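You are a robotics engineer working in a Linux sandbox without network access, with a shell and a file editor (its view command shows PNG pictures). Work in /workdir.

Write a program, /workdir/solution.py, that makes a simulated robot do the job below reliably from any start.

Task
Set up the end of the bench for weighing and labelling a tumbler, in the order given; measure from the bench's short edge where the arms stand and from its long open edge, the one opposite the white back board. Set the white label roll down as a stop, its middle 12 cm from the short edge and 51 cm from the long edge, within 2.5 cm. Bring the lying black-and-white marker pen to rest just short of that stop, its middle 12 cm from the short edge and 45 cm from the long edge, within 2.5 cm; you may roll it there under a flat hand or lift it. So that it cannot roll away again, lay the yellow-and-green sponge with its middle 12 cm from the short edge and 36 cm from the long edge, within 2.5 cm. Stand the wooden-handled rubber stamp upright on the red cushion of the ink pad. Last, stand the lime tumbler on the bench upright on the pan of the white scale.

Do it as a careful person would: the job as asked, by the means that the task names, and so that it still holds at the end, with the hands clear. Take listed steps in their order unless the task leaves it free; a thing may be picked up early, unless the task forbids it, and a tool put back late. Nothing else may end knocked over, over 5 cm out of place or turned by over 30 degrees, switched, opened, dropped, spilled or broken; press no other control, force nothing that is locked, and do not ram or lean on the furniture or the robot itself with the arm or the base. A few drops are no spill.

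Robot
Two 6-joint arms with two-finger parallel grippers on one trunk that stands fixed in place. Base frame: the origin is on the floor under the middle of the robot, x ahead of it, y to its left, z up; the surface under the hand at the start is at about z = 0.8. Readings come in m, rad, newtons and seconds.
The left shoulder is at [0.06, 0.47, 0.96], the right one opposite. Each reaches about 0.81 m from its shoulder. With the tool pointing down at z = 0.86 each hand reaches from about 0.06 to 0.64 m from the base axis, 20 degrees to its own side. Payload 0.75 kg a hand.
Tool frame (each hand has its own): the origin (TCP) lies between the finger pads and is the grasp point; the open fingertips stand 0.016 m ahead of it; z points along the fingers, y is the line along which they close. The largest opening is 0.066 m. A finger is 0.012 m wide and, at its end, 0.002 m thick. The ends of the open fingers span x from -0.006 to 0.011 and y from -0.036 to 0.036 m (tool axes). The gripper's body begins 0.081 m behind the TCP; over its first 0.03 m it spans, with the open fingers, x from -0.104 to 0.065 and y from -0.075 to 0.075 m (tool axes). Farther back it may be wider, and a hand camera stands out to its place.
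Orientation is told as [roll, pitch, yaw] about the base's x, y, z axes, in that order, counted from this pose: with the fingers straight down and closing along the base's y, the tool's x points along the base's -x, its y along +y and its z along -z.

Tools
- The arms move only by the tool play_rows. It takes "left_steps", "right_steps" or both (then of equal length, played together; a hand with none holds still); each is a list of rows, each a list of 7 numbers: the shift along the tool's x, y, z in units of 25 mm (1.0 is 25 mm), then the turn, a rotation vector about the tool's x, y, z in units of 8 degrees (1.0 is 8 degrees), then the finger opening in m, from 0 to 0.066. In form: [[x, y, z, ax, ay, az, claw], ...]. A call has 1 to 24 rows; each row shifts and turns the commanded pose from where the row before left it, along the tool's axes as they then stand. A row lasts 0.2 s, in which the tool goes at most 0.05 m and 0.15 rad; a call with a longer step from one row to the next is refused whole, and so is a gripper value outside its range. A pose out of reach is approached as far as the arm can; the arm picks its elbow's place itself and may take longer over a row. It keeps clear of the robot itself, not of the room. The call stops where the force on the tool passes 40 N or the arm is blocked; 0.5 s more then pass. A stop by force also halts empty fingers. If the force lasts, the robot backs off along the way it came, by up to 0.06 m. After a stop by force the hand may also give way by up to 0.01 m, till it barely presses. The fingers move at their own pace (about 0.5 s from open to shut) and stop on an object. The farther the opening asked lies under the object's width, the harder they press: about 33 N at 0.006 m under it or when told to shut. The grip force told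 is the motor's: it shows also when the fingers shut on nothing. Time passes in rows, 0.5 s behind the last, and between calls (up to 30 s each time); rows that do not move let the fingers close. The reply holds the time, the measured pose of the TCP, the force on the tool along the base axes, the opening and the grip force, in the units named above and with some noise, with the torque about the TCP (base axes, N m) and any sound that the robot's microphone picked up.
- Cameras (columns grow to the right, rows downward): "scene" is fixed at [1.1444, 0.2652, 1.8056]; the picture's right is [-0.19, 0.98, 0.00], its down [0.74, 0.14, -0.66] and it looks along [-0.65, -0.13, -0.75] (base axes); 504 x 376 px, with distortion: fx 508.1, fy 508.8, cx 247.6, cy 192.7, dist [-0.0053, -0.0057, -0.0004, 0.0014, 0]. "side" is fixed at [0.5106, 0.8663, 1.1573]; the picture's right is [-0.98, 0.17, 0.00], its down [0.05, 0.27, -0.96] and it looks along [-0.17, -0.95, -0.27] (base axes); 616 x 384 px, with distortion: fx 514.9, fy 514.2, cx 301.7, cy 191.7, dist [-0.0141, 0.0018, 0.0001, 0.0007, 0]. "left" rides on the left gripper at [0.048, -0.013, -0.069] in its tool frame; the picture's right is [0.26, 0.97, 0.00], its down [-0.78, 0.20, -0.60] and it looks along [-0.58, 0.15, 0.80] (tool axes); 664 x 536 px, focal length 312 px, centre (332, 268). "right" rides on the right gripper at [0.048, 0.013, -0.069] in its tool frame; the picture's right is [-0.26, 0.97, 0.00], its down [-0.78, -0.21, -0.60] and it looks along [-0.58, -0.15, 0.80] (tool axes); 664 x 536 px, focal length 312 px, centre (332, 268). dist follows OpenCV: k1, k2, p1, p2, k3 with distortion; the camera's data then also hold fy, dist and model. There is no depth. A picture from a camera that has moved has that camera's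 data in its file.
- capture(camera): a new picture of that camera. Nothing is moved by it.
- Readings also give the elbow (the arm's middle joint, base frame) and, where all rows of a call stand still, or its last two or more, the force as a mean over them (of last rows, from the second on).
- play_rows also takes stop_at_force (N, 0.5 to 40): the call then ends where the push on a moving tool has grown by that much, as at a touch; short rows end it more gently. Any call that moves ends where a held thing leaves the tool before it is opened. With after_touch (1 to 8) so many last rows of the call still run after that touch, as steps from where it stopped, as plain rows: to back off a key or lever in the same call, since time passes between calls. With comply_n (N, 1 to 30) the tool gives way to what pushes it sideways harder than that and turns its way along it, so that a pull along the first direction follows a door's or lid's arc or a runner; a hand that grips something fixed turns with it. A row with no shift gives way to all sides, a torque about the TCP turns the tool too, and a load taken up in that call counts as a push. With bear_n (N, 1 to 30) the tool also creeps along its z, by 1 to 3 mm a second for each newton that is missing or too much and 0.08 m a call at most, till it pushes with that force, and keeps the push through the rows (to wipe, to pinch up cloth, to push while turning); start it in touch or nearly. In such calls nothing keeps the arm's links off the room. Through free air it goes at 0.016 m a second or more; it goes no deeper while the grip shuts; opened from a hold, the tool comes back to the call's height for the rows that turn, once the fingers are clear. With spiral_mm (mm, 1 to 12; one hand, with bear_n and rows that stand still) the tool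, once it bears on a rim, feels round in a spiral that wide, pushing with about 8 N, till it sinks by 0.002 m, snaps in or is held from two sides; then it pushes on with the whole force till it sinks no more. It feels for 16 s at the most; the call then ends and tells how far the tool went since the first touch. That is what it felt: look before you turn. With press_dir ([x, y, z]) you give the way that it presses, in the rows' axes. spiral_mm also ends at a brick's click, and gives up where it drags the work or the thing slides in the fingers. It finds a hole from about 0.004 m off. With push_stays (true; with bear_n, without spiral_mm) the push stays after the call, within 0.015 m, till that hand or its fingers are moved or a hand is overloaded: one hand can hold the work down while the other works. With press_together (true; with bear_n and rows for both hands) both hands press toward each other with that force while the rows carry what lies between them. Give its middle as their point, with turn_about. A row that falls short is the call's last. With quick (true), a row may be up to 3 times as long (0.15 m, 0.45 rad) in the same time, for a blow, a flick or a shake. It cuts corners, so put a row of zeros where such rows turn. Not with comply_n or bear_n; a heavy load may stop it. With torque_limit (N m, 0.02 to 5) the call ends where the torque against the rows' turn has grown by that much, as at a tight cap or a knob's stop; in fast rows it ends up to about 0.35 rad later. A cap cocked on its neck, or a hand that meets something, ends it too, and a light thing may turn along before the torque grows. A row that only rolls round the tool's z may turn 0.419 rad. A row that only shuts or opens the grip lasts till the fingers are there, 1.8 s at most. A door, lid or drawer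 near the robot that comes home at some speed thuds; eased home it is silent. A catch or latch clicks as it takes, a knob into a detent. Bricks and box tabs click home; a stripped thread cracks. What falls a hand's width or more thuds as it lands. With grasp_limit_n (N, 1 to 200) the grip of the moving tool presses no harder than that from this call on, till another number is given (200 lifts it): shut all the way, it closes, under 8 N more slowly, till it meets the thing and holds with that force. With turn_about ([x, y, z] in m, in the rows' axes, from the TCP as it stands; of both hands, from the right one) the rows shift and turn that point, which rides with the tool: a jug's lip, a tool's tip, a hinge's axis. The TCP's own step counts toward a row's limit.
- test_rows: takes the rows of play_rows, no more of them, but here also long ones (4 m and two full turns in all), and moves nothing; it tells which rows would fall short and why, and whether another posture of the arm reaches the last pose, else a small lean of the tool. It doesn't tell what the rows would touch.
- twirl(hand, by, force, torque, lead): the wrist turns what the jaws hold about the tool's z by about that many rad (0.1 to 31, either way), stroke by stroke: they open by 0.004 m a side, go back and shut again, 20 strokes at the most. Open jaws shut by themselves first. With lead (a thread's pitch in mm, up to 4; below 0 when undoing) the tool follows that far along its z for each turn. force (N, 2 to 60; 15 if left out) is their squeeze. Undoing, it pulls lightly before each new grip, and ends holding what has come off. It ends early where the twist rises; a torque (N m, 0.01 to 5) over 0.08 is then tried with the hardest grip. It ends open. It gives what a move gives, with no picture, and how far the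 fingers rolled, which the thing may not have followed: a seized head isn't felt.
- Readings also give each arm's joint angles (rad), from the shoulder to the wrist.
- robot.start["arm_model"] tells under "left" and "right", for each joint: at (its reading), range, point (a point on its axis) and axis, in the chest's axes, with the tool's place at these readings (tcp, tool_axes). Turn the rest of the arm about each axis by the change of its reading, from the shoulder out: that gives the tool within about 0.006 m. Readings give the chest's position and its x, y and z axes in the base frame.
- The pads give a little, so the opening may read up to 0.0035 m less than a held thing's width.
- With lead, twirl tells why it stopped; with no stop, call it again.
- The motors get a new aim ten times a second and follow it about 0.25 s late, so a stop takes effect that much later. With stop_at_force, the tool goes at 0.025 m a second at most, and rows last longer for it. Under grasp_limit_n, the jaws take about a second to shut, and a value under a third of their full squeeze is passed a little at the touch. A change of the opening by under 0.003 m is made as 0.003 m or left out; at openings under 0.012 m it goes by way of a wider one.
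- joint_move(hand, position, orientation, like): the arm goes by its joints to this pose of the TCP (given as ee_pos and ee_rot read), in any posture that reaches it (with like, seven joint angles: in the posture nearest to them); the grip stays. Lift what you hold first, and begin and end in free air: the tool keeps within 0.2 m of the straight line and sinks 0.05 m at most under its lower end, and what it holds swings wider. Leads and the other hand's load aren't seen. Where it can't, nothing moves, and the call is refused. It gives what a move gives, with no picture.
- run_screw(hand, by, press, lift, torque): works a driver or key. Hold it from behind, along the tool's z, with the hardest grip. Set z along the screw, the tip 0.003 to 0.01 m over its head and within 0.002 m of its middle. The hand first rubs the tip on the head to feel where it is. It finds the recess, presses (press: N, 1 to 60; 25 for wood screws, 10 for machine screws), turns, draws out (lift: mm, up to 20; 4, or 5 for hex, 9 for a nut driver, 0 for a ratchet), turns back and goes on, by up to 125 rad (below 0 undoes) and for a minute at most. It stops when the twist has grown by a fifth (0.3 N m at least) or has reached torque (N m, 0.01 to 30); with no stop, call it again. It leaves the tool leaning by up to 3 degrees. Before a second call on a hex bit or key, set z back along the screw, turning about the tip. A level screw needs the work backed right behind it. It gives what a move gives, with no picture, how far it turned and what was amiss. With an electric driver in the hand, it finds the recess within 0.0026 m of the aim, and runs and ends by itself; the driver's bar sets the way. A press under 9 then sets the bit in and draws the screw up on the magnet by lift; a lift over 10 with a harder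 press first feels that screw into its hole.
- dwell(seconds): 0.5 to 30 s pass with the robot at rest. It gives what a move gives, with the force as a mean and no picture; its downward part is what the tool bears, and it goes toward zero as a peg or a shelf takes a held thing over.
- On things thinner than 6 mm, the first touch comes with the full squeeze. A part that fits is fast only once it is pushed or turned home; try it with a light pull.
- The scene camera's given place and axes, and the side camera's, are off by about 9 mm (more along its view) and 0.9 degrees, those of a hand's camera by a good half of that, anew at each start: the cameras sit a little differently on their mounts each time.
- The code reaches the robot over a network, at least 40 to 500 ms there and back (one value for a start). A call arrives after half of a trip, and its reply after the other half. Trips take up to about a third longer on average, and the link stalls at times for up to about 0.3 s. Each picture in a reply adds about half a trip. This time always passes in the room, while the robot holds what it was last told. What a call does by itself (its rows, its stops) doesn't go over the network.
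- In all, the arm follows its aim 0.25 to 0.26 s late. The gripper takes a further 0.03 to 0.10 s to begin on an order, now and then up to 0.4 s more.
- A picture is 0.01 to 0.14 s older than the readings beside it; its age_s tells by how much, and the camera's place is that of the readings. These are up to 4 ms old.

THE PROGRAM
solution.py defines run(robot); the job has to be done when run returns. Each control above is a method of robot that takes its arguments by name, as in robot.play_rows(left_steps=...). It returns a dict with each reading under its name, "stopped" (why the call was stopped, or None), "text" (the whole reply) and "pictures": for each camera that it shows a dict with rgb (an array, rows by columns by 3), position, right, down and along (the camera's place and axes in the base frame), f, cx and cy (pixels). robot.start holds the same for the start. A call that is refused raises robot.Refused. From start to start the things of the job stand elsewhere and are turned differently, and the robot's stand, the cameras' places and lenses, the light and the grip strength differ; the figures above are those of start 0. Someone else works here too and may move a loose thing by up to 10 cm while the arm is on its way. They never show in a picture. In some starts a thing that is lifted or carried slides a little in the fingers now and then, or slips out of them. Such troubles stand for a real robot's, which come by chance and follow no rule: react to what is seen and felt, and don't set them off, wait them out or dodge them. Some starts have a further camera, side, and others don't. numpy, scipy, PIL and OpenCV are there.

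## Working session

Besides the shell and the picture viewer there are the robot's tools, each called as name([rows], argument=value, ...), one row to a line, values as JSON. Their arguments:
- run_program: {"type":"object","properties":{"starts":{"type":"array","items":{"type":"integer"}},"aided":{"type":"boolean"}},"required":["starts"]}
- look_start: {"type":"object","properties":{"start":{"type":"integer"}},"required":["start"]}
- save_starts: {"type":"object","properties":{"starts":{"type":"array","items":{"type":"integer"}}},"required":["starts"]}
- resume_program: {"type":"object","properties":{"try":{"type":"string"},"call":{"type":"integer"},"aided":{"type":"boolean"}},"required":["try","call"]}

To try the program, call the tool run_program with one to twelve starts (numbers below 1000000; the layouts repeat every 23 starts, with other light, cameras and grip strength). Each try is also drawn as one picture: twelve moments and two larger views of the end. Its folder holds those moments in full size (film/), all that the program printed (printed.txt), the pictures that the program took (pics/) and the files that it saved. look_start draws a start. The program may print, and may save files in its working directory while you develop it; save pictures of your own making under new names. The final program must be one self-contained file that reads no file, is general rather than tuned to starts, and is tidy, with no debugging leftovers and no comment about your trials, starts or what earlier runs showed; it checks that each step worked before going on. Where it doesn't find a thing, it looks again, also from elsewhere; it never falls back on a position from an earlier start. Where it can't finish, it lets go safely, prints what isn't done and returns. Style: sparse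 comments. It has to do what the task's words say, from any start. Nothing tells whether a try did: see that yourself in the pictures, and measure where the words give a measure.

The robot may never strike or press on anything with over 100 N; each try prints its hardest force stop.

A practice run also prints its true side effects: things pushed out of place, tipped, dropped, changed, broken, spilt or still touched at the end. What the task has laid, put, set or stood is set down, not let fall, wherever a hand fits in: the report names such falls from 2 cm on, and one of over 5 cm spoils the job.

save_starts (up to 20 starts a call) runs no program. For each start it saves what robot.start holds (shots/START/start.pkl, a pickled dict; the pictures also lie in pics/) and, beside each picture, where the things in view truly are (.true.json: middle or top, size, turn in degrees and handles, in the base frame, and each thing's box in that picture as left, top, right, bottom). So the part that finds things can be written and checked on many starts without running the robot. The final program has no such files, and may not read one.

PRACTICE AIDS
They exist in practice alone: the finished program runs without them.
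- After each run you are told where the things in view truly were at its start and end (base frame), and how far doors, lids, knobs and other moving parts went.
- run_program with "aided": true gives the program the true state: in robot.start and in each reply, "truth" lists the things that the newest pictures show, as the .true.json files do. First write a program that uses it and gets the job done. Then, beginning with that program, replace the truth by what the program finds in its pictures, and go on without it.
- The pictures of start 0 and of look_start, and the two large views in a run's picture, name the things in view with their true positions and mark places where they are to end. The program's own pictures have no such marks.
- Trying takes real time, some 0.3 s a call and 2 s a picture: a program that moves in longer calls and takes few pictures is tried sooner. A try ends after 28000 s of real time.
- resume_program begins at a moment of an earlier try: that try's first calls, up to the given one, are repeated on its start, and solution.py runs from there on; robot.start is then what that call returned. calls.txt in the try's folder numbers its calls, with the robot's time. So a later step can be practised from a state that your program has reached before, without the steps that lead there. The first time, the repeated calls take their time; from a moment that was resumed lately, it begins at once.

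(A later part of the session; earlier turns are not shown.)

```bash
cd /workdir && cat src/g_job.py
```

```text
# ---------------------------------------------------------------- the job

ORDER = ("roll", "pen", "sponge", "stamp", "tumbler")
FROM_SHORT_EDGE = 0.12
FROM_LONG_EDGE = {"roll": 0.51, "pen": 0.45, "sponge": 0.36}
SUPPORT = {"stamp": ("pad", (0, 0, 0.014)), "tumbler": ("scale", (0, -0.018, 0.018))}
PARK = {"left": np.array([0.33, 0.42, 1.15, rad(-75), 0, 0]), "right": np.array([0.3, -0.42, 1.15, rad(75), 0, 0])}
SEARCH = {"right": [(0.62, -0.05, 25), (0.6, -0.28, 0), (0.38, -0.28, 0), (0.42, -0.05, 45)],
          "left": [(0.62, 0.08, -30), (0.6, 0.28, 0), (0.38, 0.22, 0), (0.42, 0.0, -45)]}
OTHER = {"left": "right", "right": "left"}
PINCH = np.array([0.0035, 0, 0.005])


class Hold:
    """How a thing is taken: its width there, the height of the pinch, the openings, and the choices left to the planner."""

    def __init__(self, width, height, wide, pitches, rolls=(0,), along=(0,), square=False, soft=False):
        self.width, self.height, self.wide, self.square, self.soft = width, height, wide, square, soft
        self.pitches, self.rolls, self.along = rad(pitches), rad(rolls), along
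        self.loose, self.shut = min(width + 0.012, OPEN), width - 0.021 if soft else 0.0

    def holds(self, opening, squeeze):
        return squeeze > 1.5 if self.soft else squeeze > 10 and -0.006 < opening - self.width < 0.003


HOLDS = {"roll": Hold(0.058, 0.025, OPEN, (0, 10, 20, 30, 35, 40, -30, -38)),
         "pen": Hold(0.018, 0.009, 0.036, (0, 12, 24, 34), (0, -8, 8, -16, 16), (0, -0.015, 0.015), square=True),
         "sponge": Hold(0.066, 0.019, OPEN, (0, 10, 20, 30, 38), square=True, soft=True),
         "stamp": Hold(0.03, 0.0625, 0.056, (0, 12, 24, 36, 48)),
         "tumbler": Hold(0.056, 0.14, OPEN, (30, 40, 50, 58, 66, 74))}


def hooking(q, side):
    """Stances that bring the open fingers round a thing as wide as they are: one goes down beside it and nudges it
    along, and the hand then rolls the other one down."""
    tip = np.array([0.0085, side * OPEN / 2, TIP])
    out, end = side * turned(q)[:, 1], pose_of(q)(tip)
    path = []
    for aside, above, roll in ((0.005, 0.032, 12), (0.005, 0.015, 12), (-0.003, 0.015, 12), (-0.005, 0.014, 0), (-0.006, 0, 0)):
        step = q - [0, 0, 0, 0, side * rad(roll), 0]
        step[:3] = end + aside * out + above * UP - turned(step) @ tip
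        path.append(step)


class Plan:
    """One thing's move: the hand, the thing's pose in it, and where it is set down (from its goal, or aside on the bench)."""

    def __init__(self, name, hand, grip, place, aside, layout):
        self.name, self.hand, self.grip, self.place, self.aside, self.layout = name, hand, grip, place, aside, layout
        self.hold = HOLDS[name]


class Planner:
    def __init__(self, world):
        self.world = world

    def target(self, name, aside=False):
        bench = self.world.pose["bench"]
        if aside or name not in SUPPORT:
            return Pose(bench([0, 0, 0] if aside else [FROM_SHORT_EDGE, -FROM_LONG_EDGE[name], 0]), rot_z(bench.yaw))
        support, place = SUPPORT[name]
        return Pose(self.world.pose[support](place), rot_z(self.world.pose[support].yaw))

    def goal(self, plan):
        return self.target(plan.name, plan.aside) * plan.place

    def in_place(self, name):
        if not {name, SUPPORT.get(name, [name])[0]} <= set(self.world.known()):
            return False
        there = self.target(name).inv() * self.world.pose[name]
        if name == "stamp":
            return (np.abs(there(SKIN[name])[:, :2]) < (0.05, 0.032)).all()
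        return norm(there.p[:2]) < (0.04 if name == "tumbler" else 0.015)

    def places(self, name):
        """The offsets and turns with which a thing may be set down at its goal, with their costs."""
        leeway = {"pen": (0, -7, 7, -14, 14), "sponge": (0, -12, 12, -24, 24, -36, 36), "stamp": (0, -10, 10, -20, 20)}.get(name)
        turns = [(rad(a + b), (a / 18) ** 2) for a in leeway for b in (0, 180)] if leeway else [(rad(a), 0) for a in range(0, 360, 20)]
        step = {"tumbler": 0.022, "stamp": 0}.get(name, 0.007)
        offsets = np.vstack([np.zeros(3), disc(step, 0, 8)]) if step else np.zeros((1, 3))
        room = Room(self.world, "left", (name, SUPPORT.get(name, [None])[0]))
        for turn, cost in turns:
            for offset in offsets:
                gap = distance(room.prisms, (self.target(name) * Pose(offset, rot_z(turn)))(SKIN[name])).min()
                if gap > 0.003:
                    yield Pose(offset, rot_z(turn)), cost + 0.8 * offset.any() + 4 * shortfall(gap, 0.015)

    def spare_places(self, name):
        """Free places on the bench, away from where the thing is and from the goals, and near the middle of both arms."""
        world, bench = self.world, self.target(name, True)
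        prisms = Room(world, "left").prisms + [p for n in FROM_LONG_EDGE for p in prisms_of(n, self.target(n))]
        spots = grid(np.arange(0.07, 0.4, 0.02), np.arange(-0.64, -0.06, 0.02), 0)
        points = bench(spots)
        gap = distance(prisms, points) - norm(SKIN[name][:, :2]).max()
        costs = 5 * shortfall(gap, 0.13 if name == "tumbler" else 0.07) + 2 * norm(points - world.pose[name].p) + 3 * norm(points - [0.42, 0, TOP])
        for k in [k for k in np.argsort(costs) if gap[k] > 0.012][:36:3]:
            for turn in rad(np.arange(0, 360, 20)):
                yield Pose(spots[k], rot_z(turn)), costs[k]

    def takes(self, name):
        """The stances in which a thing may be taken, with their costs."""
        hold, pose = HOLDS[name], self.world.pose[name]
        yaws = pose.yaw + rad([0, 180] if hold.square else np.arange(0, 360, 15))
        yaw, roll, pitch, along = (a.ravel() for a in np.meshgrid(yaws, hold.rolls, hold.pitches, hold.along))
        q = np.c_[pose(np.c_[along, 0 * along, 0 * along + hold.height]), yaw, roll, pitch]
        R = turned(q)
        q[:, :3] -= R @ PINCH
        tips = np.vstack([finger_cut(side, hold.wide, 0) for side in (-1, 1)])
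        q[:, 2] = np.maximum(q[:, 2], pose.p[2] + 0.0015 - (R[:, 2] @ tips.T).min(1))
        return q, (roll / rad(13)) ** 2 + (along / 0.02) ** 2 + 0.6 * np.abs(pitch - hold.pitches[0]) / rad(30)

    def hook(self, hand, name, q):
        """The cost and the path of the better way to hook a thing."""
        room = Room(self.world, hand, (name,))
        paths = [hooking(q, side) for side in (-1, 1)]
        return min(((room.strain(np.vstack([backed(p[0], 0.05), p]), OPEN).mean(), p) for p in paths), key=lambda o: o[0])

    def choose(self, name, aside=False):
        """The best way to take a thing and set it down: its cost and its plan (None if there is none)."""
        hold, pose, target = HOLDS[name], self.world.pose[name], self.target(name, aside)
        takes, costs = self.takes(name)
        places = list(self.spare_places(name) if aside else self.places(name))
        if not places:
            return np.inf, None
        goals, goal_cost = [target * place for place, _ in places], np.array([cost for _, cost in places])
        swing = np.array([goal.yaw - pose.yaw for goal in goals])
        options = []
        for hand in HANDS:
            room = Room(self.world, hand, (name,))
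            around = prisms_of(name, pose)
            taking = costs + np.mean([room.strain(backed(takes, d), hold.wide, around=around) for d in (0, 0, 0.03, 0.06, 0.1)], 0) * 2
            if hold.soft:
                taking += [self.hook(hand, name, q)[0] for q in takes]
            good = np.flatnonzero(np.isfinite(taking))
            if not len(good):
                continue
            sets = np.repeat(takes[good, None], len(goals), 1)
            sets[..., :3] = np.einsum("gij,kj->kgi", np.array([rot_z(a) for a in swing]), takes[good, :3] - pose.p) + [g.p for g in goals]
            sets[..., 3] += swing
            sets = unwound(sets, hand)
            spare = room.spare(sets)
            rough = taking[good, None] + goal_cost + 0.35 * np.abs(sets[..., 3] - unwound(takes[good], hand)[:, None, 3])
            order = np.argsort(np.where(spare > 0, rough + 3 * shortfall(spare, 0.35), np.inf).ravel())[:min((spare > 0).sum(), 2500)]
            k, g = np.unravel_index(order, rough.shape)
            total = rough[k, g] + np.mean([room.strain(backed(sets[k, g], d), hold.loose) for d in (0, 0, 0.03, 0.06, 0.09)], 0) * 2
            options += [(total[i], hand, good[k[i]], g[i], sets[k[i], g[i]]) for i in np.flatnonzero(np.isfinite(total))]
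        best, tried = (np.inf, None), []
        for cost, hand, k, g, q in sorted(options, key=lambda o: o[0]):
            key = np.r_[hand == "left", takes[k, 3] * 2, takes[k, 5] * 8, q[3] * 2, q[:2] * 20]
            if any(np.abs(key - other).max() < 0.9 for other in tried):
                continue
            if cost + 0.5 > best[0] or len(tried) >= (12 if best[1] is None else 4):
                break
            tried.append(key)
            plan = Plan(name, hand, pose_of(takes[k]).inv() * pose, places[g][0], aside, self.world.known())
            _, way = self.carry_route(plan, raised(unwound(takes[k], hand), lift(pose)))
            best = min(best, (cost + way, plan), key=lambda b: b[0])
            note("   option", name, hand, np.degrees(unwound(takes[k], hand)[3:]).round(), np.degrees(q[3]).round(), places[g][0].p, cost, way)
        return best

    def next_move(self, name):
        """Brings the thing to its goal if there is room; else sets aside what is in the way, or the thing itself."""
        world = self.world
        cost, plan = self.choose(name)
        for other in ORDER[ORDER.index(name) + 1:] if cost > 10 else ():
            if other in world.known():
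                world.lost.add(other)
                freer = self.choose(name)[0]
                world.lost.discard(other)
                if freer + 6 < cost:
                    extra, clearing = self.choose(other, True)
                    if freer + extra + 3 < cost:
                        cost, plan = freer + extra + 3, clearing
        return plan or self.choose(name, True)[1]

    def setting(self, plan):
        return stance_of(self.goal(plan) * plan.grip.inv(), plan.hand)

    def taking(self, plan):
        return stance_of(self.world.pose[plan.name] * plan.grip.inv(), plan.hand)

    def carry_route(self, plan, start):
        end = raised(self.setting(plan), lift(self.goal(plan)))
        return Room(self.world, plan.hand, (plan.name,)).route(start, end, plan.hold.width, plan.grip(SKIN[plan.name]))

    def approach(self, plan):
        """The stances from just clear of the thing to round it."""
        q = self.taking(plan)
        return self.hook(plan.hand, plan.name, q)[1] if plan.hold.soft else np.array([backed(q, standoff(plan)), q])

    def outdated(self, plan):
        return any(name not in plan.layout or norm(pose.p - plan.layout[name].p) > 0.02 for name, pose in self.world.known().items())


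def lift(pose):
    return max(TOP + 0.028 - pose.p[2], 0.018)


def standoff(plan):
    """How far back along the fingers their tips are clear of the thing."""
    backs = np.arange(0.02, 0.15, 0.005)
    tips = plan.grip.inv()(np.c_[0 * backs, 0 * backs, TIP - backs])
    return backs[np.argmax(distance(prisms_of(plan.name, Pose()), tips) > 0.011)]


class Job:
    def __init__(self, robot):
        self.robot, self.reading = robot, robot.start
        self.world = World()
        self.planner = Planner(self.world)
        self.arms = {hand: Arm(self, hand) for hand in HANDS}
        self.cameras = [c for c in ("scene", "side") if c in robot.start["pictures"]]
        self.views = []

    def look(self, *cameras):
        seen = set()
        for camera in cameras:
            self.views.append(View(camera, self.robot.capture(camera=camera)["pictures"][camera], self.reading))
            seen |= self.world.observe(self.views[-1])
        return seen

    def travel(self, hand, q):
        arm = self.arms[hand]
        path = None if q is None else Room(self.world, hand).route(arm.stance(), unwound(q, hand), arm.claw)[0]
        if path is None:
            raise Mishap("no clear way")
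        arm.move(path[1:])

    def park(self, hand):
        if norm(self.arms[hand].pose().p - PARK[hand][:3]) > 0.04:
            self.travel(hand, PARK[hand])

    def peer(self, hand, x, y, yaw):
        self.travel(hand, Room(self.world, hand).viewpoint([x, y, TOP], rad(yaw)))
        return self.look(hand)

    def survey(self):
        world = self.world
        for camera in self.cameras + list(HANDS):
            self.views.append(View(camera, self.robot.start["pictures"][camera], self.reading))
            world.observe(self.views[-1])
        y = np.clip(max(pose.p[1] for pose in world.known().values()), 0.05, 0.3)
        for hand, spots in (("right", [(0.4, y - 0.37, 0)]), ("left", [(0.42, y + 0.06, 60), (0.35, y + 0.02, -5)])):
            for spot in spots:
                self.peer(hand, *spot)
            self.park(hand)
            self.look(hand)
        self.look(*self.cameras)
        world.find_bench(self.views)
        self.find(*THINGS)
        world.far = max(pose.p[0] for pose in world.known().values()) + 0.07

    def find(self, *names):
        """Looks from more and more places until these things are known."""
        for hand, spots in SEARCH.items():
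            for spot in spots:
                if set(names) <= set(self.world.known()):
                    return
                self.park(OTHER[hand])
                self.peer(hand, *spot)

    def take(self, plan):
        world, planner, arm, name, hold = self.world, self.planner, self.arms[plan.hand], plan.name, plan.hold
        self.park(OTHER[plan.hand])
        arm.claw = OPEN
        self.travel(plan.hand, backed(planner.approach(plan)[0], 0.06))
        for _ in range(2):
            world.loosen(name, spread(0.002, 0, 0, rad(2) if PERIOD[name] else 0))
            if name not in self.look(plan.hand):
                raise Mishap(f"the {name} is not where it was")
            if planner.outdated(plan):
                raise Mishap("something has moved")
            path = planner.approach(plan)
            arm.settle(path[0], 0.0012)
        if hold.wide < OPEN:
            arm.grip(hold.wide)
        if hold.soft:
            for q in path[1:-1]:
                arm.move(q, 0.004)
                self.robot.capture(camera=plan.hand)
        arm.move(path[-1], 0.007)
        arm.settle(path[-1], 0.0025, 1)
        self.robot.capture(camera=plan.hand)
        arm.grip(hold.shut)
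        note("  gripped", arm.opening(), arm.squeeze(), 1000 * arm.pose().to(pose_of(path[-1])))
        if not hold.holds(arm.opening(), arm.squeeze()):
            raise Mishap(f"the fingers did not get the {name}")
        plan.grip = arm.pose().inv() * world.pose[name]
        plan.grip.p[1] -= plan.grip([0, 0, hold.height])[1]
        world.held, world.grip = name, (plan.hand, plan.grip)

    def put(self, plan):
        world, planner, arm, name, hold = self.world, self.planner, self.arms[plan.hand], plan.name, plan.hold
        up = raised(arm.stance(), lift(world.pose[name]))
        path, _ = planner.carry_route(plan, up)
        arm.move(up, 0.01)
        note("  lifted", arm.opening(), arm.squeeze())
        self.look(plan.hand)
        arm.move(path[1:], 0.02)
        note("  carried", arm.opening(), arm.squeeze())
        self.look("scene", plan.hand)
        q = planner.setting(plan)
        arm.move(raised(q, 0.012), 0.008)
        arm.settle(raised(q, 0.01), 0.002, 1)
        self.set_down(arm, q)
        self.let_go(plan)
        self.look(plan.hand)

    @staticmethod
    def set_down(arm, q):
        """Lowers the hand until it falls behind its command: then the thing stands."""
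        for depth in np.arange(0.006, 0.03, 0.005):
            arm.move(raised(q, -depth), 0.004)
            if arm.stance()[2] > q[2] - depth + 0.003:
                break
        note("  set", 1000 * arm.pose().to(pose_of(q)))
        arm.relax()

    def let_go(self, plan):
        world, arm, name = self.world, self.arms[plan.hand], plan.name
        pose = arm.pose() * plan.grip
        arm.grip(plan.hold.loose)
        if world.held:
            world.held = None
            place = Pose([*pose.p[:2], world.ground(name, pose.p)], rot_z(pose.yaw))
            world.reset(name, place, spread(0.005, 0.0003, 0.003, 0.1 if PERIOD[name] else 0))
        arm.move(backed(arm.stance(), standoff(plan)), 0.01, rest=0)
        arm.claw = OPEN
        arm.move(backed(arm.stance(), 0.04), 0.015)

    def bring(self, name):
        for _ in range(4):
            if self.planner.in_place(name):
                note("PLACED", name, 1000 * (self.planner.target(name).inv() * self.world.pose[name]).p)
                return
            plan = self.planner.next_move(name)
            note("PLAN", plan.name, plan.hand, "aside" * plan.aside)
            try:
                self.take(plan)
                self.put(plan)
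            except Mishap as mishap:
                note("MISHAP", mishap)
                print("MISHAP", plan.name, mishap)
                self.robot.capture(camera=plan.hand)
                self.let_go(plan)
                self.look(plan.hand, *self.cameras)


def run(robot):
    job = Job(robot)
    job.survey()
    for name in ORDER:
        job.bring(name)
    for hand in HANDS:
        job.park(hand)
    job.look(*job.cameras)
```

```bash
cd /workdir && cat dev/build.py dev/debug.py dev/lib.py dev/tr.py dev/sh.py dev/t12.py dev/x_sponge.py; ls runs; ls runs/* | head -60
```

```text
import glob,sys,re
s=''.join(open(f).read().rstrip('\n')+'\n\n\n' for f in sorted(glob.glob('/workdir/src/*.py'))).rstrip('\n')+'\n'
if 'final' in sys.argv: s=re.sub(r'(?m)^ *note\(.*\n','',s)
else: s+=open('/workdir/dev/debug.py').read()
compile(s,'solution.py','exec')
open('/workdir/solution.py','w').write(s); print(s.count('\n'),'lines')


# ---- development only
import pickle, time, traceback
_run = run
class _Spy:
    def __init__(s, robot):
        s.r=robot; s.start=robot.start; s.Refused=robot.Refused; s.log=[('start',{},s.slim(robot.start))]; s.n=0
    def slim(s, r):
        r=dict(r); r['pictures']={c:{k:(v if k!='rgb' else cv2.imencode('.png',np.ascontiguousarray(v))[1]) for k,v in p.items()} for c,p in r.get('pictures',{}).items()}
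        return r
    def __getattr__(s, k):
        def f(**a):
            r=getattr(s.r,k)(**a); s.n+=1; s.log.append((k,a,s.slim(r))); return r
        return f
_notes=[]
def note(*a):
    t=' '.join(str(np.round(x,4).tolist()) if isinstance(x,(np.ndarray,float,np.floating)) else str(x) for x in a)
    _notes.append('%3d %s'%(_spy.n,t))
_observe=World.observe
def _obs(W,v):
    seen=_observe(W,v)
    note('  look',v.name,''.join((n[:2].upper() if n in v.fresh else n[:2]) for n in THINGS if n in seen),
         *( [np.round(1000*W.pose[v.name].p).astype(int).tolist(),np.round(np.degrees(rotvec(W.pose[v.name].R)),1).tolist()] if v.name in HANDS else []))
    _spy.log[-1][2].setdefault('est',{})[v.name]=({n:(p.p,p.R) for n,p in W.pose.items()},(v.cam.p,v.cam.R),W.held,set(W.lost))
    return seen
World.observe=_obs
def run(robot):
    global _spy
    _spy=_Spy(robot); t0=time.process_time()
    try: _run(_spy)
    except Exception: note(traceback.format_exc()); print(traceback.format_exc()[-600:])
    finally:
        print('calls',_spy.n,'pictures',sum(l[0]=='capture' for l in _spy.log),'cpu %.0f'%(time.process_time()-t0))
        pickle.dump(_spy.log,open('log.pkl','wb')); open('notes.txt','w').write('\n'.join(_notes)+'\n')
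import glob
for _f in sorted(glob.glob('/workdir/src/*.py')): exec(compile(open(_f).read(),_f,'exec'))
import sys; sys.path.insert(0,'/workdir/dev')
from ld import *
from mont import montage
TN={'roll':'label roll','pen':'marker pen','sponge':'sponge','stamp':'rubber stamp','pad':'cushion','tumbler':'lime travel tumbler','scale':'kitchen scale pan'}
def tpose(T):
    out={}
    for n,k in TN.items():
        if k not in T: continue
        t=T[k]; c=np.array(t.get('centre',t.get('top')),float)
        y=t.get('yaw')
        if y is None:
            q=np.array(t['corners']); d=q[0]-q[3]; y=np.degrees(np.arctan2(d[1],d[0]))
        y=np.radians(y)
        if n=='scale': y+=np.pi; c=c+rot_z(y)@[0,0.018,0]
        out[n]=Pose([c[0],c[1],TOP],rot_z(y))
    return out
def tdict(lst):
    out={}
    for t in lst:
        n=t['name']
        if n=='ink pad' and 'top' in t: n='cushion'
        out.setdefault(n,t)
    return out
def overlay(v,W,zoom=1):
    im=np.uint8(np.clip(v.im*150,0,255)); im=cv2.resize(im,None,fx=zoom,fy=zoom,interpolation=cv2.INTER_CUBIC)
    for n,pose in W.known().items():
        for part in PARTS[n]:
            p,_=v.outline(pose(part.points),step=3,most=200)
            if len(p):
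                for u in v.project(p)[0]:
                    x,y=np.int32(np.rint((u+0.5)*zoom-0.5))
                    if 0<=x<im.shape[1] and 0<=y<im.shape[0]: im[y,x]=(255,0,255)
    if 'bench' in W.pose:
        a=np.arange(0,0.75,0.005)
        for l in (np.c_[0*a,-a,0*a],np.c_[a,0*a,0*a],np.c_[a,0*a-BOARD_FROM_EDGE,0*a]):
            for u in v.project(W.pose['bench'](l))[0]:
                x,y=np.int32(np.rint((u+0.5)*zoom-0.5))
                if 0<=x<im.shape[1] and 0<=y<im.shape[0]: im[y,x]=(0,0,255)
    return im
def bench_true(i):
    l=i%23
    y0=0.40 if l in(0,15) else 0.25 if l in(1,2,4,5,7,10,17,20) else 0.30 if l in(18,19,21) else 0.35
    return np.array([0.28 if l==22 else 0.23,y0,TOP])
def note(*a): print(*[np.round(x,4).tolist() if isinstance(x,(np.ndarray,float,np.floating)) else x for x in a])
def load(run):
    d=glob.glob(f'/workdir/runs/{int(run):03d}_*')[0]; L=pickle.load(open(d+'/log.pkl','rb'))
    for k,a,r in L:
        for p in r['pictures'].values(): p['rgb']=cv2.imdecode(p['rgb'],1)
    return L,int(re.search(r'start(\d+)',d).group(1))
import re
def load(run,start=None):
    d=glob.glob(f'/workdir/runs/{int(run):03d}_start{"*" if start is None else start}')[0]; L=pickle.load(open(d+'/log.pkl','rb'))
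    for k,a,r in L:
        for p in r['pictures'].values(): p['rgb']=cv2.imdecode(p['rgb'],1)
    return L,int(re.search(r'start(\d+)',d).group(1))
def views_of(L):
    last=None
    for n,(k,a,r) in enumerate(L):
        if k!='capture': last=r
        for c in ['scene','side','left','right']:
            if c in r['pictures']:
                v=View(c,r['pictures'][c],last); v.n=n; v.est=r.get('est',{}).get(c); v.truth=r.get('truth'); yield v
def restore(v):
    W=World(); P,cam,held,lost=v.est; W.pose={n:Pose(*x) for n,x in P.items()}; W.lost=lost; v.cam=Pose(*cam); return W
# truth changes over a run + estimate errors
exec(open('/workdir/dev/lib.py').read())
L,i=load(sys.argv[1],sys.argv[2]); last={}
for n,(k,a,r) in enumerate(L):
    for name,t in tdict(r.get('truth') or []).items():
        if name not in TN.values(): continue
        c=np.array(t.get('centre',t.get('top')))
        if name in last and (norm(c-last[name][0])>0.0025 or abs((t.get('tilt') or 0)-(last[name][2] or 0))>2): print(last[name][1],'->',n,name,(1000*(c-last[name][0])).round(),'z',c[2],'tilt',t.get('tilt'),'yaw',t.get('yaw'))
        last[name]=(c,n,t.get('tilt'))
# show pictures of a run with the estimate: sh.py run start n n n
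exec(open('/workdir/dev/lib.py').read())
L,i=load(sys.argv[1],sys.argv[2]); want=[int(x) for x in sys.argv[3:]]; ims=[]
for v in views_of(L):
    if v.n in want:
        im=overlay(v,restore(v)) if v.est else np.uint8(np.clip(v.im*150,0,255))
        im=cv2.resize(im,(620,500)); cv2.putText(im,f'{v.n} {v.name}',(5,20),0,0.7,(255,255,0),2); ims.append(im)
c=2 if len(ims) in (2,4) else 3
while len(ims)%c: ims.append(0*ims[0])
cv2.imwrite('/workdir/dev/a.png',np.vstack([np.hstack(ims[k:k+c]) for k in range(0,len(ims),c)])[:,:,::-1])
exec(open('/workdir/dev/lib.py').read())
import time
quiet=len(sys.argv)>3
if quiet: note=lambda *a:None
def simulate(W):
    J=Planner(W); out=[]; ok=True
    for name in ORDER:
      for _ in range(4):
        t=time.time(); c0=J.choose(name)[0]; p=J.next_move(name)
        if p is None: out.append(name+' NONE'); W.pose[name]=J.target(name); ok=False; break
        n=p.name
        q=J.taking(p); s=J.setting(p); path,c=J.carry_route(p,raised(q,lift(W.pose[n])))
        room=Room(W,p.hand,(n,)); near,arm,low,spare,_=room.check(path,HOLDS[n].width,p.grip(SKIN[n]))
        out.append('%s %s c%.1f y%d>%d r%d p%d %s gap%d,%d h%d'%(n[:2],p.hand[0],c0,*np.degrees([q[3],s[3],q[4],q[5]]),'ASIDE'+str((1000*p.place.p[:2]).round()) if p.aside else 'o' if p.place.p.any() else '',1000*near.min(),1000*arm.min(),1000*low.max()))
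        W.pose[n]=J.goal(p)
        if not p.aside: break
      else: ok=False
    return ok,out
def world_of(i):
    W=World(); T=tpose(truth(i))
    for n in T: W.pose[n]=T[n]
    W.pose['bench']=Pose(bench_true(i)); W.far=max(p.p[0] for p in T.values())+0.07
    return W
if __name__=='__main__':
  for i in range(int(sys.argv[1]),int(sys.argv[2])):
    print(i,' | '.join(simulate(world_of(i))[1]))

def _truth(job):
    for t in job.reading['truth']:
        if t['name']=='sponge': return np.r_[t['centre'],t['top_z']]
    return np.full(4,np.nan)
def _run(robot):
    job=Job(robot); job.find=lambda *a:None; job.survey(); W=job.world; P=job.planner; arm=job.arms['left']; hold=HOLDS['sponge']
    rng=np.random.default_rng(1)
    grip0=Arm.grip
    def grip(s,o,**k):
        try: grip0(s,o,**k)
        except Slip: note('false slip')
    Arm.grip=grip
    move0=Arm.move
    def move(s,path,*a,**k):
        for _ in range(3):
            try: return move0(s,path,*a,**k)
            except Slip: note('false slip in move')
    Arm.move=move
    res=[]
    for rep in range(3):
      for height,angle,speed in ((0.019,90,0.01),(0.019,25,0.01),(0.027,90,0.01),(0.027,20,0.01),(0.019,90,0.045),(0.019,-25,0.01)):
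        pitch=(10,30,20)[rep]
        hold.height=height
        pose=W.pose['sponge']; hold.pitches=rad([pitch]); takes,_=P.takes('sponge')
        q=min(takes,key=lambda q:abs(wrap(q[3])))
        plan=Plan('sponge','left',pose_of(q).inv()*pose,Pose(),False,W.known())
        P.outdated=lambda p:False
        def approach(plan,height=height):
            q=P.taking(plan); path=hooking(raised(q,0.019-height),1 if rng.random()<2 and W.pose['sponge'].p[1]>Y0 else -1); path[-1,2]+=height-0.019; return path
        if not res: Y0=pose.p[1]; X0=pose.p[0]
        P.approach=approach
        try: job.take(plan)
        except Mishap as m:
            print('take',m); job.let_go(plan); job.look('left'); continue
        q=arm.stance(); arm.move(raised(q,0.02),0.01); ok=_truth(job)[2]
        q[:2]+=np.array([X0,Y0])-_truth(job)[:2]; q[3]-=wrap(W.pose['sponge'].yaw,np.pi)
        arm.move(raised(q,0.01),0.01); job.set_down(arm,q)
        a=_truth(job); pose=arm.pose()*plan.grip
        arm.grip(OPEN); W.held=None; W.reset('sponge',Pose([*pose.p[:2],TOP],rot_z(pose.yaw)),spread(0.01,0.0003,0.003,0.1))
        out=[]
        for k in range(4):
            q=arm.stance(); tip=pose_of(q)([0.0085,0,TIP])[2]; rise=TOP+0.032+0.003-tip
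            back=-np.array([np.cos(q[3]),np.sin(q[3]),0])*rise/np.tan(rad(angle))
            e=q+np.r_[back+rise*UP,0,0,0]
            arm.move([e,raised(e,0.015)],speed)
            b=_truth(job); out.append((1000*(b-a)).round().astype(int).tolist())
            if b[3]<0.836: break
            arm.move([e,q],0.01); arm.grip(0.05); arm.grip(OPEN)
        res.append(out); print('h',height,'ang',angle,'v',speed,'p',pitch,'lift %.3f'%ok,'open',arm.opening(),out)
        arm.move(backed(arm.stance(),0.05)); job.look('left')
003_start17
004_start4
005_start3
006_start0
006_start1
006_start10
006_start15
006_start16
006_start18
006_start2
006_start21
006_start22
006_start28
006_start32
006_start9
007_start0
007_start3
007_start5
007_start7
008_start0
008_start3
008_start5
008_start7
009_start0
009_start10
009_start18
010_start16
010_start3
011_start16
011_start3
runs/003_start17:
pics

runs/004_start4:
calls.txt
film
film.png
pics
printed.txt
solution.py

runs/005_start3:
calls.txt
film
film.png
log.pkl
pics
printed.txt
solution.py

runs/006_start0:
calls.txt
film
film.png
log.pkl
notes.txt
pics
printed.txt
solution.py

runs/006_start1:
calls.txt
film
film.png
log.pkl
notes.txt
pics
printed.txt
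solution.py

runs/006_start10:
calls.txt
film
film.png
log.pkl
notes.txt
pics
printed.txt
solution.py

runs/006_start15:
calls.txt
film
film.png
log.pkl
notes.txt
pics
printed.txt
solution.py
```

```bash
cd /workdir && cat runs/009_start18/notes.txt | cut -c1-150 | grep -v option | head -150; cat runs/009_start18/printed.txt
```

```text
  0   look scene ROPESPSTPATU
  0   look side ropespstpatu
  0   look left pespSC [3, 1, 2] [2.0, 0.1, -1.7]
  0   look right ropespstpa [-3, 1, 8] [3.1, 1.7, 2.9]
  1     move 0.03 [14.1, 65.1, -58.6] miss [-0.5, 0.0, 2.3, 0.2, -0.4, 0.2]
  2   look right pestpa [-3, 0, 6] [3.0, 2.5, 2.2]
  3     move 0.03 [-23.6, -204.8, 64.4] miss [-1.8, 0.8, -0.7, -0.7, 0.2, -0.2]
  4   look right ropespsttusc [1, -2, 8] [3.8, 0.8, 3.1]
  5     move 0.03 [47.9, 163.9, 77.2] miss [-1.6, -0.5, 5.1, 0.0, -0.4, 0.3]
  6   look left sp [5, 3, 4] [1.7, 0.2, -1.9]
  7     move 0.03 [-134.5, -11.5, -5.3] miss [1.8, -1.1, -0.2, -0.5, 0.1, -0.5]
  8   look left pespsc [4, 5, 6] [1.8, 0.1, -2.0]
  9     move 0.03 [59.6, 233.9, 58.2] miss [-1.8, -1.4, 2.8, 1.0, -0.7, 0.1]
 10   look left ropespstpatusc [2, 8, 4] [1.3, 0.8, -1.9]
 11   look scene ropespstpatusc
 12   look side ropespstpatusc
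 12 PLAN roll right 
 14     move 0.03 [149.2, 79.0, -233.9] miss [2.8, -1.7, 3.5, 0.3, -0.6, -0.3]
 15   look right ro [-4, -8, -3] [3.7, 3.4, 1.8]
 16     move 0.012 [17.6, -28.2, -34.2] miss [2.0, -0.8, -0.1, 0.2, -0.2, 0.1]
 17     move 0.012 [2.0, -0.8, -0.1] miss [-0.5, 0.4, 0.6, -0.1, 0.0, 0.3]
 18   look right ro [-3, -9, -5] [3.0, 3.4, 1.7]
 19     move 0.012 [-1.7, 2.3, 3.1] miss [-0.3, 1.7, 0.2, 0.3, 0.2, -0.1]
 20     move 0.012 [-0.3, 1.7, 0.2] miss [0.1, -0.7, -0.0, -0.2, 0.2, 0.1]
 21     move 0.007 [7.5, -28.4, -41.0] miss [0.8, -1.0, -0.6, -0.2, -0.2, 0.1]
 23   gripped 0.057 21.0 [0.5265, -0.528, -0.4977, 0.2233, -4.7012, -2.7153]
 24     move 0.01 [0.0, 0.0, 27.7] miss [-1.6, -1.1, 0.5, -0.3, 0.2, -0.1]
 24   lifted 0.0566 20.9
 25   look right  [-3, -9, -5] [3.0, 3.4, 1.7]
 26     move 0.02 [-113.9, 190.2, 0.5] miss [-0.6, 4.2, -0.6, 0.7, 0.2, 0.2]
 26   carried 0.0566 20.8
 27   look scene pespstpatusc
 28   look right  [-2, -9, -5] [3.0, 3.4, 1.7]
 29     move 0.008 [-7.7, 4.1, -16.6] miss [-5.7, 2.7, -13.0, 0.0, 1.7, 0.7]
 30     move 0.012 [-5.7, 2.7, -15.0] miss [-4.9, -0.2, -8.3, -0.6, 1.1, -0.3]
 31     move 0.004 [-4.9, -0.2, -24.3] miss [-1.0, -3.2, -0.9, -0.7, 0.2, -0.1]
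 32     move 0.004 [-1.0, -3.2, -5.9] miss [0.8, -3.7, 0.2, -0.5, -0.0, -0.1]
 33     move 0.004 [0.8, -3.7, -4.8] miss [1.1, -3.8, -4.1, -0.5, 0.2, -0.2]
 33   set [1.0933, -3.7816, 11.9445, -8.5217, 3.8216, -2.9969]
 36     move 0.01 [-23.7, 16.2, 40.9] miss [-1.4, 0.9, 6.6, 0.4, -0.2, -0.3]
 37     move 0.015 [-18.9, 13.1, 32.7] miss [-0.6, -1.0, -0.3, -0.0, 0.1, -0.0]
 38   look right rosttu [-5, -8, -5] [0.1, 3.6, -0.6]
 38 PLACED roll [2.8638, -0.9584, -0.0194]
 38 PLAN pen right 
 39     move 0.03 [127.0, 192.1, 9.0] miss [2.1, 0.8, 2.1, 0.6, -0.4, 0.2]
 40   look right pesptusc [3, -4, -2] [0.2, 2.9, 0.6]
 41     move 0.012 [27.0, 3.8, -50.7] miss [0.7, -1.5, -0.8, -0.6, -0.1, 0.2]
 42     move 0.012 [0.7, -1.5, -0.8] miss [-0.2, -0.8, -0.2, 0.0, 0.2, -0.5]
 43   look right peSPsc [4, -5, -2] [0.3, 2.6, 0.4]
 43 MISHAP something has moved
 46     move 0.01 [-16.9, -3.4, 24.5] miss [-2.0, 0.1, 0.9, -0.2, 0.1, 0.2]
 47     move 0.015 [-22.6, -4.6, 32.7] miss [-0.8, -0.3, -0.5, 0.2, -0.0, -0.5]
 48   look right peSPtusc [4, -6, -2] [0.3, 2.8, 0.7]
 49   look scene ropespstpatusc
 50   look side ropesppatusc
 50 PLAN pen right 
 51     move 0.03 [2.5, 1.9, -7.2] miss [1.5, 0.3, -0.3, -0.1, 0.1, 0.5]
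 52   look right pesptusc [4, -5, -2] [0.2, 2.8, 0.6]
 53     move 0.012 [35.1, 7.5, -49.0] miss [2.0, 1.2, 0.2, 0.3, -0.2, -0.1]
 54     move 0.012 [2.0, 1.2, 0.2] miss [0.6, -1.4, -1.0, -0.5, -0.0, -0.1]
 55     move 0.012 [0.6, -1.4, -1.0] miss [-0.6, -0.5, -0.4, -0.2, 0.2, -0.2]
 56   look right peSPsc [4, -6, -3] [0.4, 2.6, 0.5]
 56 MISHAP something has moved
 59     move 0.01 [-17.0, -3.6, 24.5] miss [-2.3, 0.9, 2.5, 0.5, 0.0, 0.1]
 60     move 0.015 [-22.7, -4.4, 32.7] miss [0.1, -1.5, -1.5, -0.1, 0.1, -0.1]
 61   look right peSPtusc [4, -6, -3] [0.3, 2.8, 0.8]
 62   look scene ropespstpatusc
 63   look side ropesppatusc
 63 PLAN pen right 
 64     move 0.03 [2.9, 0.1, -7.0] miss [0.3, -0.3, -3.0, -0.2, 0.2, -0.1]
 65   look right pesptusc [4, -5, -3] [0.2, 2.8, 0.6]
 66     move 0.012 [33.8, 6.9, -52.3] miss [3.0, 1.4, 3.3, 0.4, -0.3, 0.2]
 67     move 0.012 [3.0, 1.4, 3.3] miss [-0.6, -1.2, 1.1, -0.0, -0.2, 0.1]
 68     move 0.012 [-0.6, -1.2, 1.1] miss [-0.6, 0.9, -1.0, 0.0, 0.1, 0.2]
 69   look right peSPsc [4, -6, -3] [0.4, 2.6, 0.5]
 69 MISHAP something has moved
 72     move 0.01 [-16.9, -3.6, 24.5] miss [-3.3, 0.2, 1.5, -0.2, 0.0, 0.2]
 73     move 0.015 [-22.5, -4.8, 32.7] miss [1.4, -0.9, -0.2, -0.2, 0.1, 0.1]
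 74   look right peSPtusc [4, -6, -3] [0.2, 2.7, 0.8]
 75   look scene ropespstpatusc
 76   look side ropesppatusc
 76 PLAN pen right 
 77     move 0.03 [4.1, 1.3, -8.2] miss [1.6, 0.7, -0.5, 0.3, -0.0, -0.1]
 78   look right pesptusc [4, -5, -3] [0.2, 2.8, 0.7]
 79     move 0.012 [35.0, 7.9, -49.4] miss [0.6, 0.4, -0.8, 0.1, -0.2, 0.0]
 80   look right peSPsc [4, -6, -3] [0.4, 2.5, 0.6]
 80 MISHAP something has moved
 83     move 0.01 [-16.8, -3.5, 24.6] miss [-1.1, 0.9, 0.7, -0.3, 0.0, 0.1]
 84     move 0.015 [-22.5, -4.8, 32.7] miss [-1.4, 0.4, -0.6, 0.1, -0.0, -0.1]
 85   look right peSPtusc [4, -6, -2] [0.3, 2.8, 0.8]
 86   look scene ropespstpatusc
 87   look side ropesppatusc
 87 PLAN sponge left 
 88     move 0.03 [-130.8, -431.6, 245.4] miss [-1.2, -2.1, -2.5, -0.9, -0.5, -0.1]
 89     move 0.03 [139.5, -288.4, -230.6] miss [6.6, 3.8, -3.6, -0.8, 0.6, 0.2]
 90   look left pesp [5, 5, 2] [2.9, 0.4, -1.5]
 91     move 0.012 [31.0, 18.5, -52.7] miss [-1.4, -0.0, 0.6, -0.2, 0.0, -0.3]
 92     move 0.012 [-1.4, -0.0, 0.6] miss [0.0, 0.2, 1.3, 0.2, -0.0, 0.2]
 93   look left sp [5, 5, 1] [2.8, 0.4, -1.5]
 94     move 0.012 [0.5, -0.0, 1.9] miss [0.5, -0.1, 1.6, 0.2, -0.1, 0.1]
 95     move 0.012 [0.5, -0.1, 1.6] miss [0.1, -0.7, 0.1, -0.2, 0.1, 0.1]
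 96     move 0.004 [0.1, -0.7, -16.9] miss [-0.5, 0.2, -3.6, 0.0, 0.0, -0.1]
 98     move 0.004 [-0.5, 8.2, -3.6] miss [-0.0, 0.6, 2.0, -0.2, -0.1, -0.0]
100     move 0.004 [-0.1, 7.2, -5.5] miss [-0.6, -0.6, -0.5, 0.2, -0.0, -0.4]
102     move 0.007 [-0.6, 0.4, -14.5] miss [-1.0, 0.7, -1.3, 0.3, 0.1, 0.1]
104   STOPPED stopped in row 2 (left hand): the held thing left the tool; the commanded pose is now the measured one
104 MISHAP stopped in row 2 (left hand): the held thing left the tool
107     move 0.01 [-20.2, 0.1, 34.5] miss [-1.5, -0.2, 1.8, -0.0, -0.0, -0.4]
108     move 0.015 [-20.2, -0.0, 34.5] miss [0.0, -0.6, 0.5, -0.1, 0.1, 0.1]
109   look left pesp [6, -1, 0] [4.0, 0.1, -1.7]
110   look scene ropesppatusc
111   look side ropesppasc
111 PLAN sponge left 
112     move 0.03 [17.7, 20.9, 26.8] miss [2.7, 0.6, -0.1, -0.0, -0.5, 0.1]
113   look left pesp [3, 4, -1] [2.6, 0.4, -2.3]
114     move 0.012 [24.7, -10.2, -54.0] miss [0.3, -1.7, -0.0, -0.1, 0.0, 0.1]
115     move 0.012 [0.3, -1.7, -0.0] miss [-0.7, -0.5, 0.3, -0.0, 0.2, -0.1]
116   look left pesp [2, 2, 0] [2.2, -0.2, -2.4]
117     move 0.012 [1.4, -1.0, -0.1] miss [0.5, 1.5, -1.1, 0.4, -0.0, 0.3]
118     move 0.012 [0.5, 1.5, -1.1] miss [0.0, -0.5, 0.4, -0.2, -0.1, -0.1]
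119     move 0.004 [0.0, -0.5, -16.6] miss [-1.1, 0.6, -1.5, -0.2, -0.1, 0.0]
121     move 0.004 [-1.0, -7.4, -1.5] miss [0.7, -0.9, 2.4, 0.1, -0.0, -0.1]
123     move 0.004 [0.7, -7.4, -5.0] miss [-0.5, 0.3, -1.2, 0.1, 0.3, 0.0]
125     move 0.007 [-0.5, -0.7, -15.2] miss [0.1, 0.2, -1.1, -0.0, 0.1, -0.0]
127   STOPPED stopped in row 2 (left hand): the held thing left the tool; the commanded pose is now the measured one
127 MISHAP stopped in row 2 (left hand): the held thing left the tool
130     move 0.01 [-13.8, -0.1, 37.6] miss [-0.7, -0.8, 3.1, 0.1, 0.0, -0.2]
131     move 0.015 [-13.8, -0.1, 37.6] miss [0.3, -0.3, 0.3, -0.0, 0.1, -0.2]
132   look left pesp [5, 6, 0] [2.2, 0.5, -1.9]
133   look scene ropesppatusc
134   look side ropespsc
134 PLAN sponge left 
135     move 0.03 [4.2, 21.6, 20.0] miss [1.7, 1.0, -1.0, -0.2, -0.4, 0.2]
136   look left pesp [3, 4, -1] [2.5, 0.5, -2.1]
137     move 0.012 [23.2, -10.4, -55.0] miss [1.0, -0.9, 0.1, -0.1, -0.2, -0.2]
138     move 0.012 [1.0, -0.9, 0.1] miss [-1.0, 0.3, -0.1, -0.0, 0.0, 0.1]
139   look left pesp [3, 4, -1] [2.3, 0.2, -2.2]
140     move 0.004 [-0.1, 0.1, -16.8] miss [-0.4, -0.3, -1.5, 0.3, 0.4, 0.1]
142     move 0.004 [-0.5, -8.3, -1.5] miss [-1.2, -0.1, 0.6, -0.1, -0.2, 0.2]
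144     move 0.004 [-1.3, -6.6, -6.8] miss [0.8, -0.2, -0.1, 0.1, 0.4, -0.2]
146     move 0.007 [0.8, -1.2, -14.1] miss [-0.2, 0.1, 0.7, -0.3, -0.0, 0.1]
148   STOPPED stopped in row 2 (left hand): the held thing left the tool; the commanded pose is now the measured one
148 MISHAP stopped in row 2 (left hand): the held thing left the tool
151     move 0.01 [-13.7, 0.1, 37.6] miss [-1.3, -0.0, 2.2, 0.1, 0.1, -0.2]
152     move 0.015 [-13.7, 0.1, 37.6] miss [0.9, -0.6, 1.1, -0.0, 0.0, -0.1]
153   look left pesp [5, 9, 1] [1.7, 0.6, -1.7]
154   look scene ropesppatusc
155   look side rospsc
155 PLAN sponge left 
156     move 0.03 [4.6, 22.4, 20.1] miss [2.1, 0.4, 0.3, -0.2, -0.1, 0.1]
MISHAP pen something has moved
MISHAP pen something has moved
MISHAP pen something has moved
MISHAP pen something has moved
MISHAP sponge stopped in row 2 (left hand): the held thing left the tool
MISHAP sponge stopped in row 2 (left hand): the held thing left the tool
MISHAP sponge stopped in row 2 (left hand): the held thing left the tool
MISHAP sponge stopped in row 2 (left hand): the held thing left the tool
calls 233 pictures 94 cpu 47
```

```bash
cd /workdir && cat runs/009_start10/notes.txt | cut -c1-150 | grep -v option | grep -v "    move" | head -150; cat runs/009_start10/printed.txt
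```

```text
  0   look scene ROPESPSTPATUSC
  0   look side pestpatu
  0   look left  [0, 0, 0] [0.0, 0.0, 0.0]
  0   look right ropestpa [-2, -3, 7] [0.4, 2.0, -1.3]
  2   look right ropestpa [-3, -3, 4] [0.4, 1.9, -1.6]
  4   look right ropespstpatusc [-3, -6, 4] [1.3, 1.5, -1.0]
  6   look left pesp [-7, 5, -1] [0.8, -0.1, -0.5]
  8   look left pespsc [-5, -1, 4] [2.2, 0.5, -0.9]
 10   look left spstpatusc [-6, 3, 9] [0.5, 1.8, -1.0]
 11   look scene ropespstpatusc
 12   look side pestpatu
 12 PLAN roll right 
 14   look right rostpa [-2, -12, -1] [1.2, 0.8, -2.6]
 17   look right rost [-3, -12, -2] [0.9, 0.5, -2.6]
 24   gripped 0.0567 28.4 [-1.8075, -0.1772, 0.7243, 1.634, -1.7243, -8.0515]
 25   lifted 0.0567 27.7
 26   look right  [-3, -12, -2] [0.9, 0.5, -2.6]
 27   carried 0.0567 27.7
 28   look scene pespstpatusc
 29   look right tu [-2, -12, -1] [1.0, 0.3, -2.5]
 32   set [-1.441, -1.136, 0.0559, -5.8368, 3.6572, -1.9007]
 37   look right rotu [-4, -14, 0] [1.7, 0.4, -2.6]
 37 PLACED roll [0.5002, 1.5502, -0.0407]
 37 PLAN pen right 
 40   look right petusc [0, -11, 1] [0.6, 1.8, -1.7]
 44   look right pesc [0, -11, 0] [0.5, 1.8, -1.9]
 52   gripped 0.0157 27.6 [-1.0602, -0.0933, -0.046, 1.3335, 5.0478, -1.3818]
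 53   lifted 0.0157 28.0
 54   look right  [0, -11, 0] [0.5, 1.8, -1.9]
 55   carried 0.0157 28.3
 56   look scene rospstpatusc
 57   look right ro [-1, -12, 0] [0.5, 1.8, -2.1]
 60   set [-0.9166, -1.1137, 0.5676, -7.5439, 8.1029, -4.3313]
 65   look right ropepatu [0, -9, -3] [0.8, 0.9, -3.1]
 65 PLACED pen [3.3971, 10.2365, -0.1181]
 65 PLAN sponge left 
 68   look left spsc [2, 1, 0] [2.0, 1.0, 0.3]
 72   look left spsc [3, 1, -2] [2.0, 1.0, 0.3]
 84   gripped 0.0462 6.2 [-0.7335, 1.1985, -1.8424, -8.2866, 0.4815, 5.8818]
 85   lifted 0.0462 5.2
 86   look left sc [3, 0, -1] [2.1, 1.2, 0.3]
 87   carried 0.0462 6.0
 88   look scene ropestpatusc
 89   look left tu [3, 0, 0] [2.1, 0.3, 0.1]
 92   set [-0.9966, 0.5331, 1.0881, 9.03, 6.1297, 2.2971]
 97   look left pesppatusc [6, 1, 1] [2.2, -0.0, -0.1]
 97 PLACED sponge [2.1219, 7.0473, -0.1348]
 97 PLAN stamp right 
101   look right ropespstpasc [-4, -4, 4] [0.7, 1.2, -2.6]
103   look right pestpasc [-3, -5, 3] [0.8, 1.3, -2.7]
108   gripped 0.0294 27.6 [1.01, -1.2253, 0.2074, 1.0888, 6.7097, -1.1559]
109   lifted 0.0294 27.6
110   look right pesc [-2, -5, 3] [1.1, 1.8, -3.0]
111   carried 0.0294 28.1
112   look scene ropesppatusc
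113   look right pa [1, -6, 3] [0.7, 1.3, -2.3]
116   set [-1.2436, -1.575, -0.709, -0.5652, 14.4079, 5.9895]
121   look right stpa [1, -6, 3] [0.8, 1.7, -2.1]
121 PLACED stamp [3.0343, -2.038, 0.5386]
121 PLAN tumbler right 
123   look right sttusc [3, -9, 1] [1.7, 2.2, -0.7]
126   look right patusc [3, -10, 0] [1.7, 2.1, -0.9]
129   gripped 0.0542 27.5 [0.3928, -1.7253, 0.8825, -0.2702, 2.3384, -7.8808]
130   lifted 0.0542 27.7
131   look right  [3, -10, 0] [1.7, 2.1, -0.9]
132   carried 0.0542 27.7
133   look scene ropespstpasc
134   look right  [3, -10, 0] [1.7, 2.1, -0.9]
136   set [0.3731, -0.0767, -1.0018, -7.201, 20.0534, -1.5457]
141   look right tusc [3, -11, -1] [1.8, 2.0, -1.2]
141 PLACED tumbler [-0.385, -1.027, -0.2989]
143   look scene ropespstpatusc
144   look side pesttu
calls 144 pictures 47 cpu 33
```

```bash
cd /workdir && export OMP_NUM_THREADS=1 OPENBLAS_NUM_THREADS=1 && python dev/sh.py 9 10 26 54 86 110 131 134 && cp dev/a.png dev/b.png && grep -v option runs/009_start18/notes.txt | grep -v "    move" | tail -32 | cut -c1-140
```

```text
161   look left pesp [3, 5, -1] [2.1, 0.3, -2.1]
170   STOPPED stopped in row 2 (left hand): the held thing left the tool; the commanded pose is now the measured one
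170 MISHAP stopped in row 2 (left hand): the held thing left the tool
175   look left pesp [5, 9, 1] [1.6, 0.7, -1.5]
176   look scene ropespstpatusc
177   look side ropespsc
177 PLAN stamp right 
180   look right rostpatusc [6, -3, 7] [2.9, -0.8, 0.3]
184   look right stpatusc [7, -3, 6] [2.8, -0.4, -0.2]
190   gripped 0.03 20.8 [0.7853, 0.9989, -0.1174, -1.2138, 2.8681, 0.2438]
191   lifted 0.03 20.6
192   look right pasc [6, -4, 6] [2.8, -0.3, -0.3]
193   carried 0.03 21.3
194   look scene ropesppatusc
195   look right pa [3, -4, 2] [2.6, 0.7, 0.5]
197   set [-1.5277, -1.0862, 0.1916, -2.5511, 10.7725, -3.6168]
202   look right stpa [2, -3, 1] [2.8, 1.0, 0.9]
202 PLACED stamp [0.2604, -3.678, 0.504]
202 PLAN tumbler right 
204   look right stpatusc [3, -7, -4] [0.1, 2.3, 0.1]
207   look right stpatusc [5, -9, -3] [0.2, 1.8, -0.3]
213   gripped 0.0551 21.2 [-1.2385, -1.663, -0.9119, -4.7001, 6.6773, -5.0964]
214   lifted 0.0551 21.0
215   look right stpasc [7, -9, -2] [0.5, 1.8, -0.2]
216   carried 0.0533 20.3
217   look scene ropespstpasc
218   look right  [7, -9, -2] [0.5, 1.8, -0.2]
225   set [0.2822, -0.6131, 26.1592, -0.4797, -2.5625, 4.9308]
230   look right  [7, -9, -2] [0.5, 1.8, -0.2]
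230 PLACED tumbler [-18.7487, -14.5003, -0.3321]
232   look scene ropespstsc
233   look side ropespstsc
```

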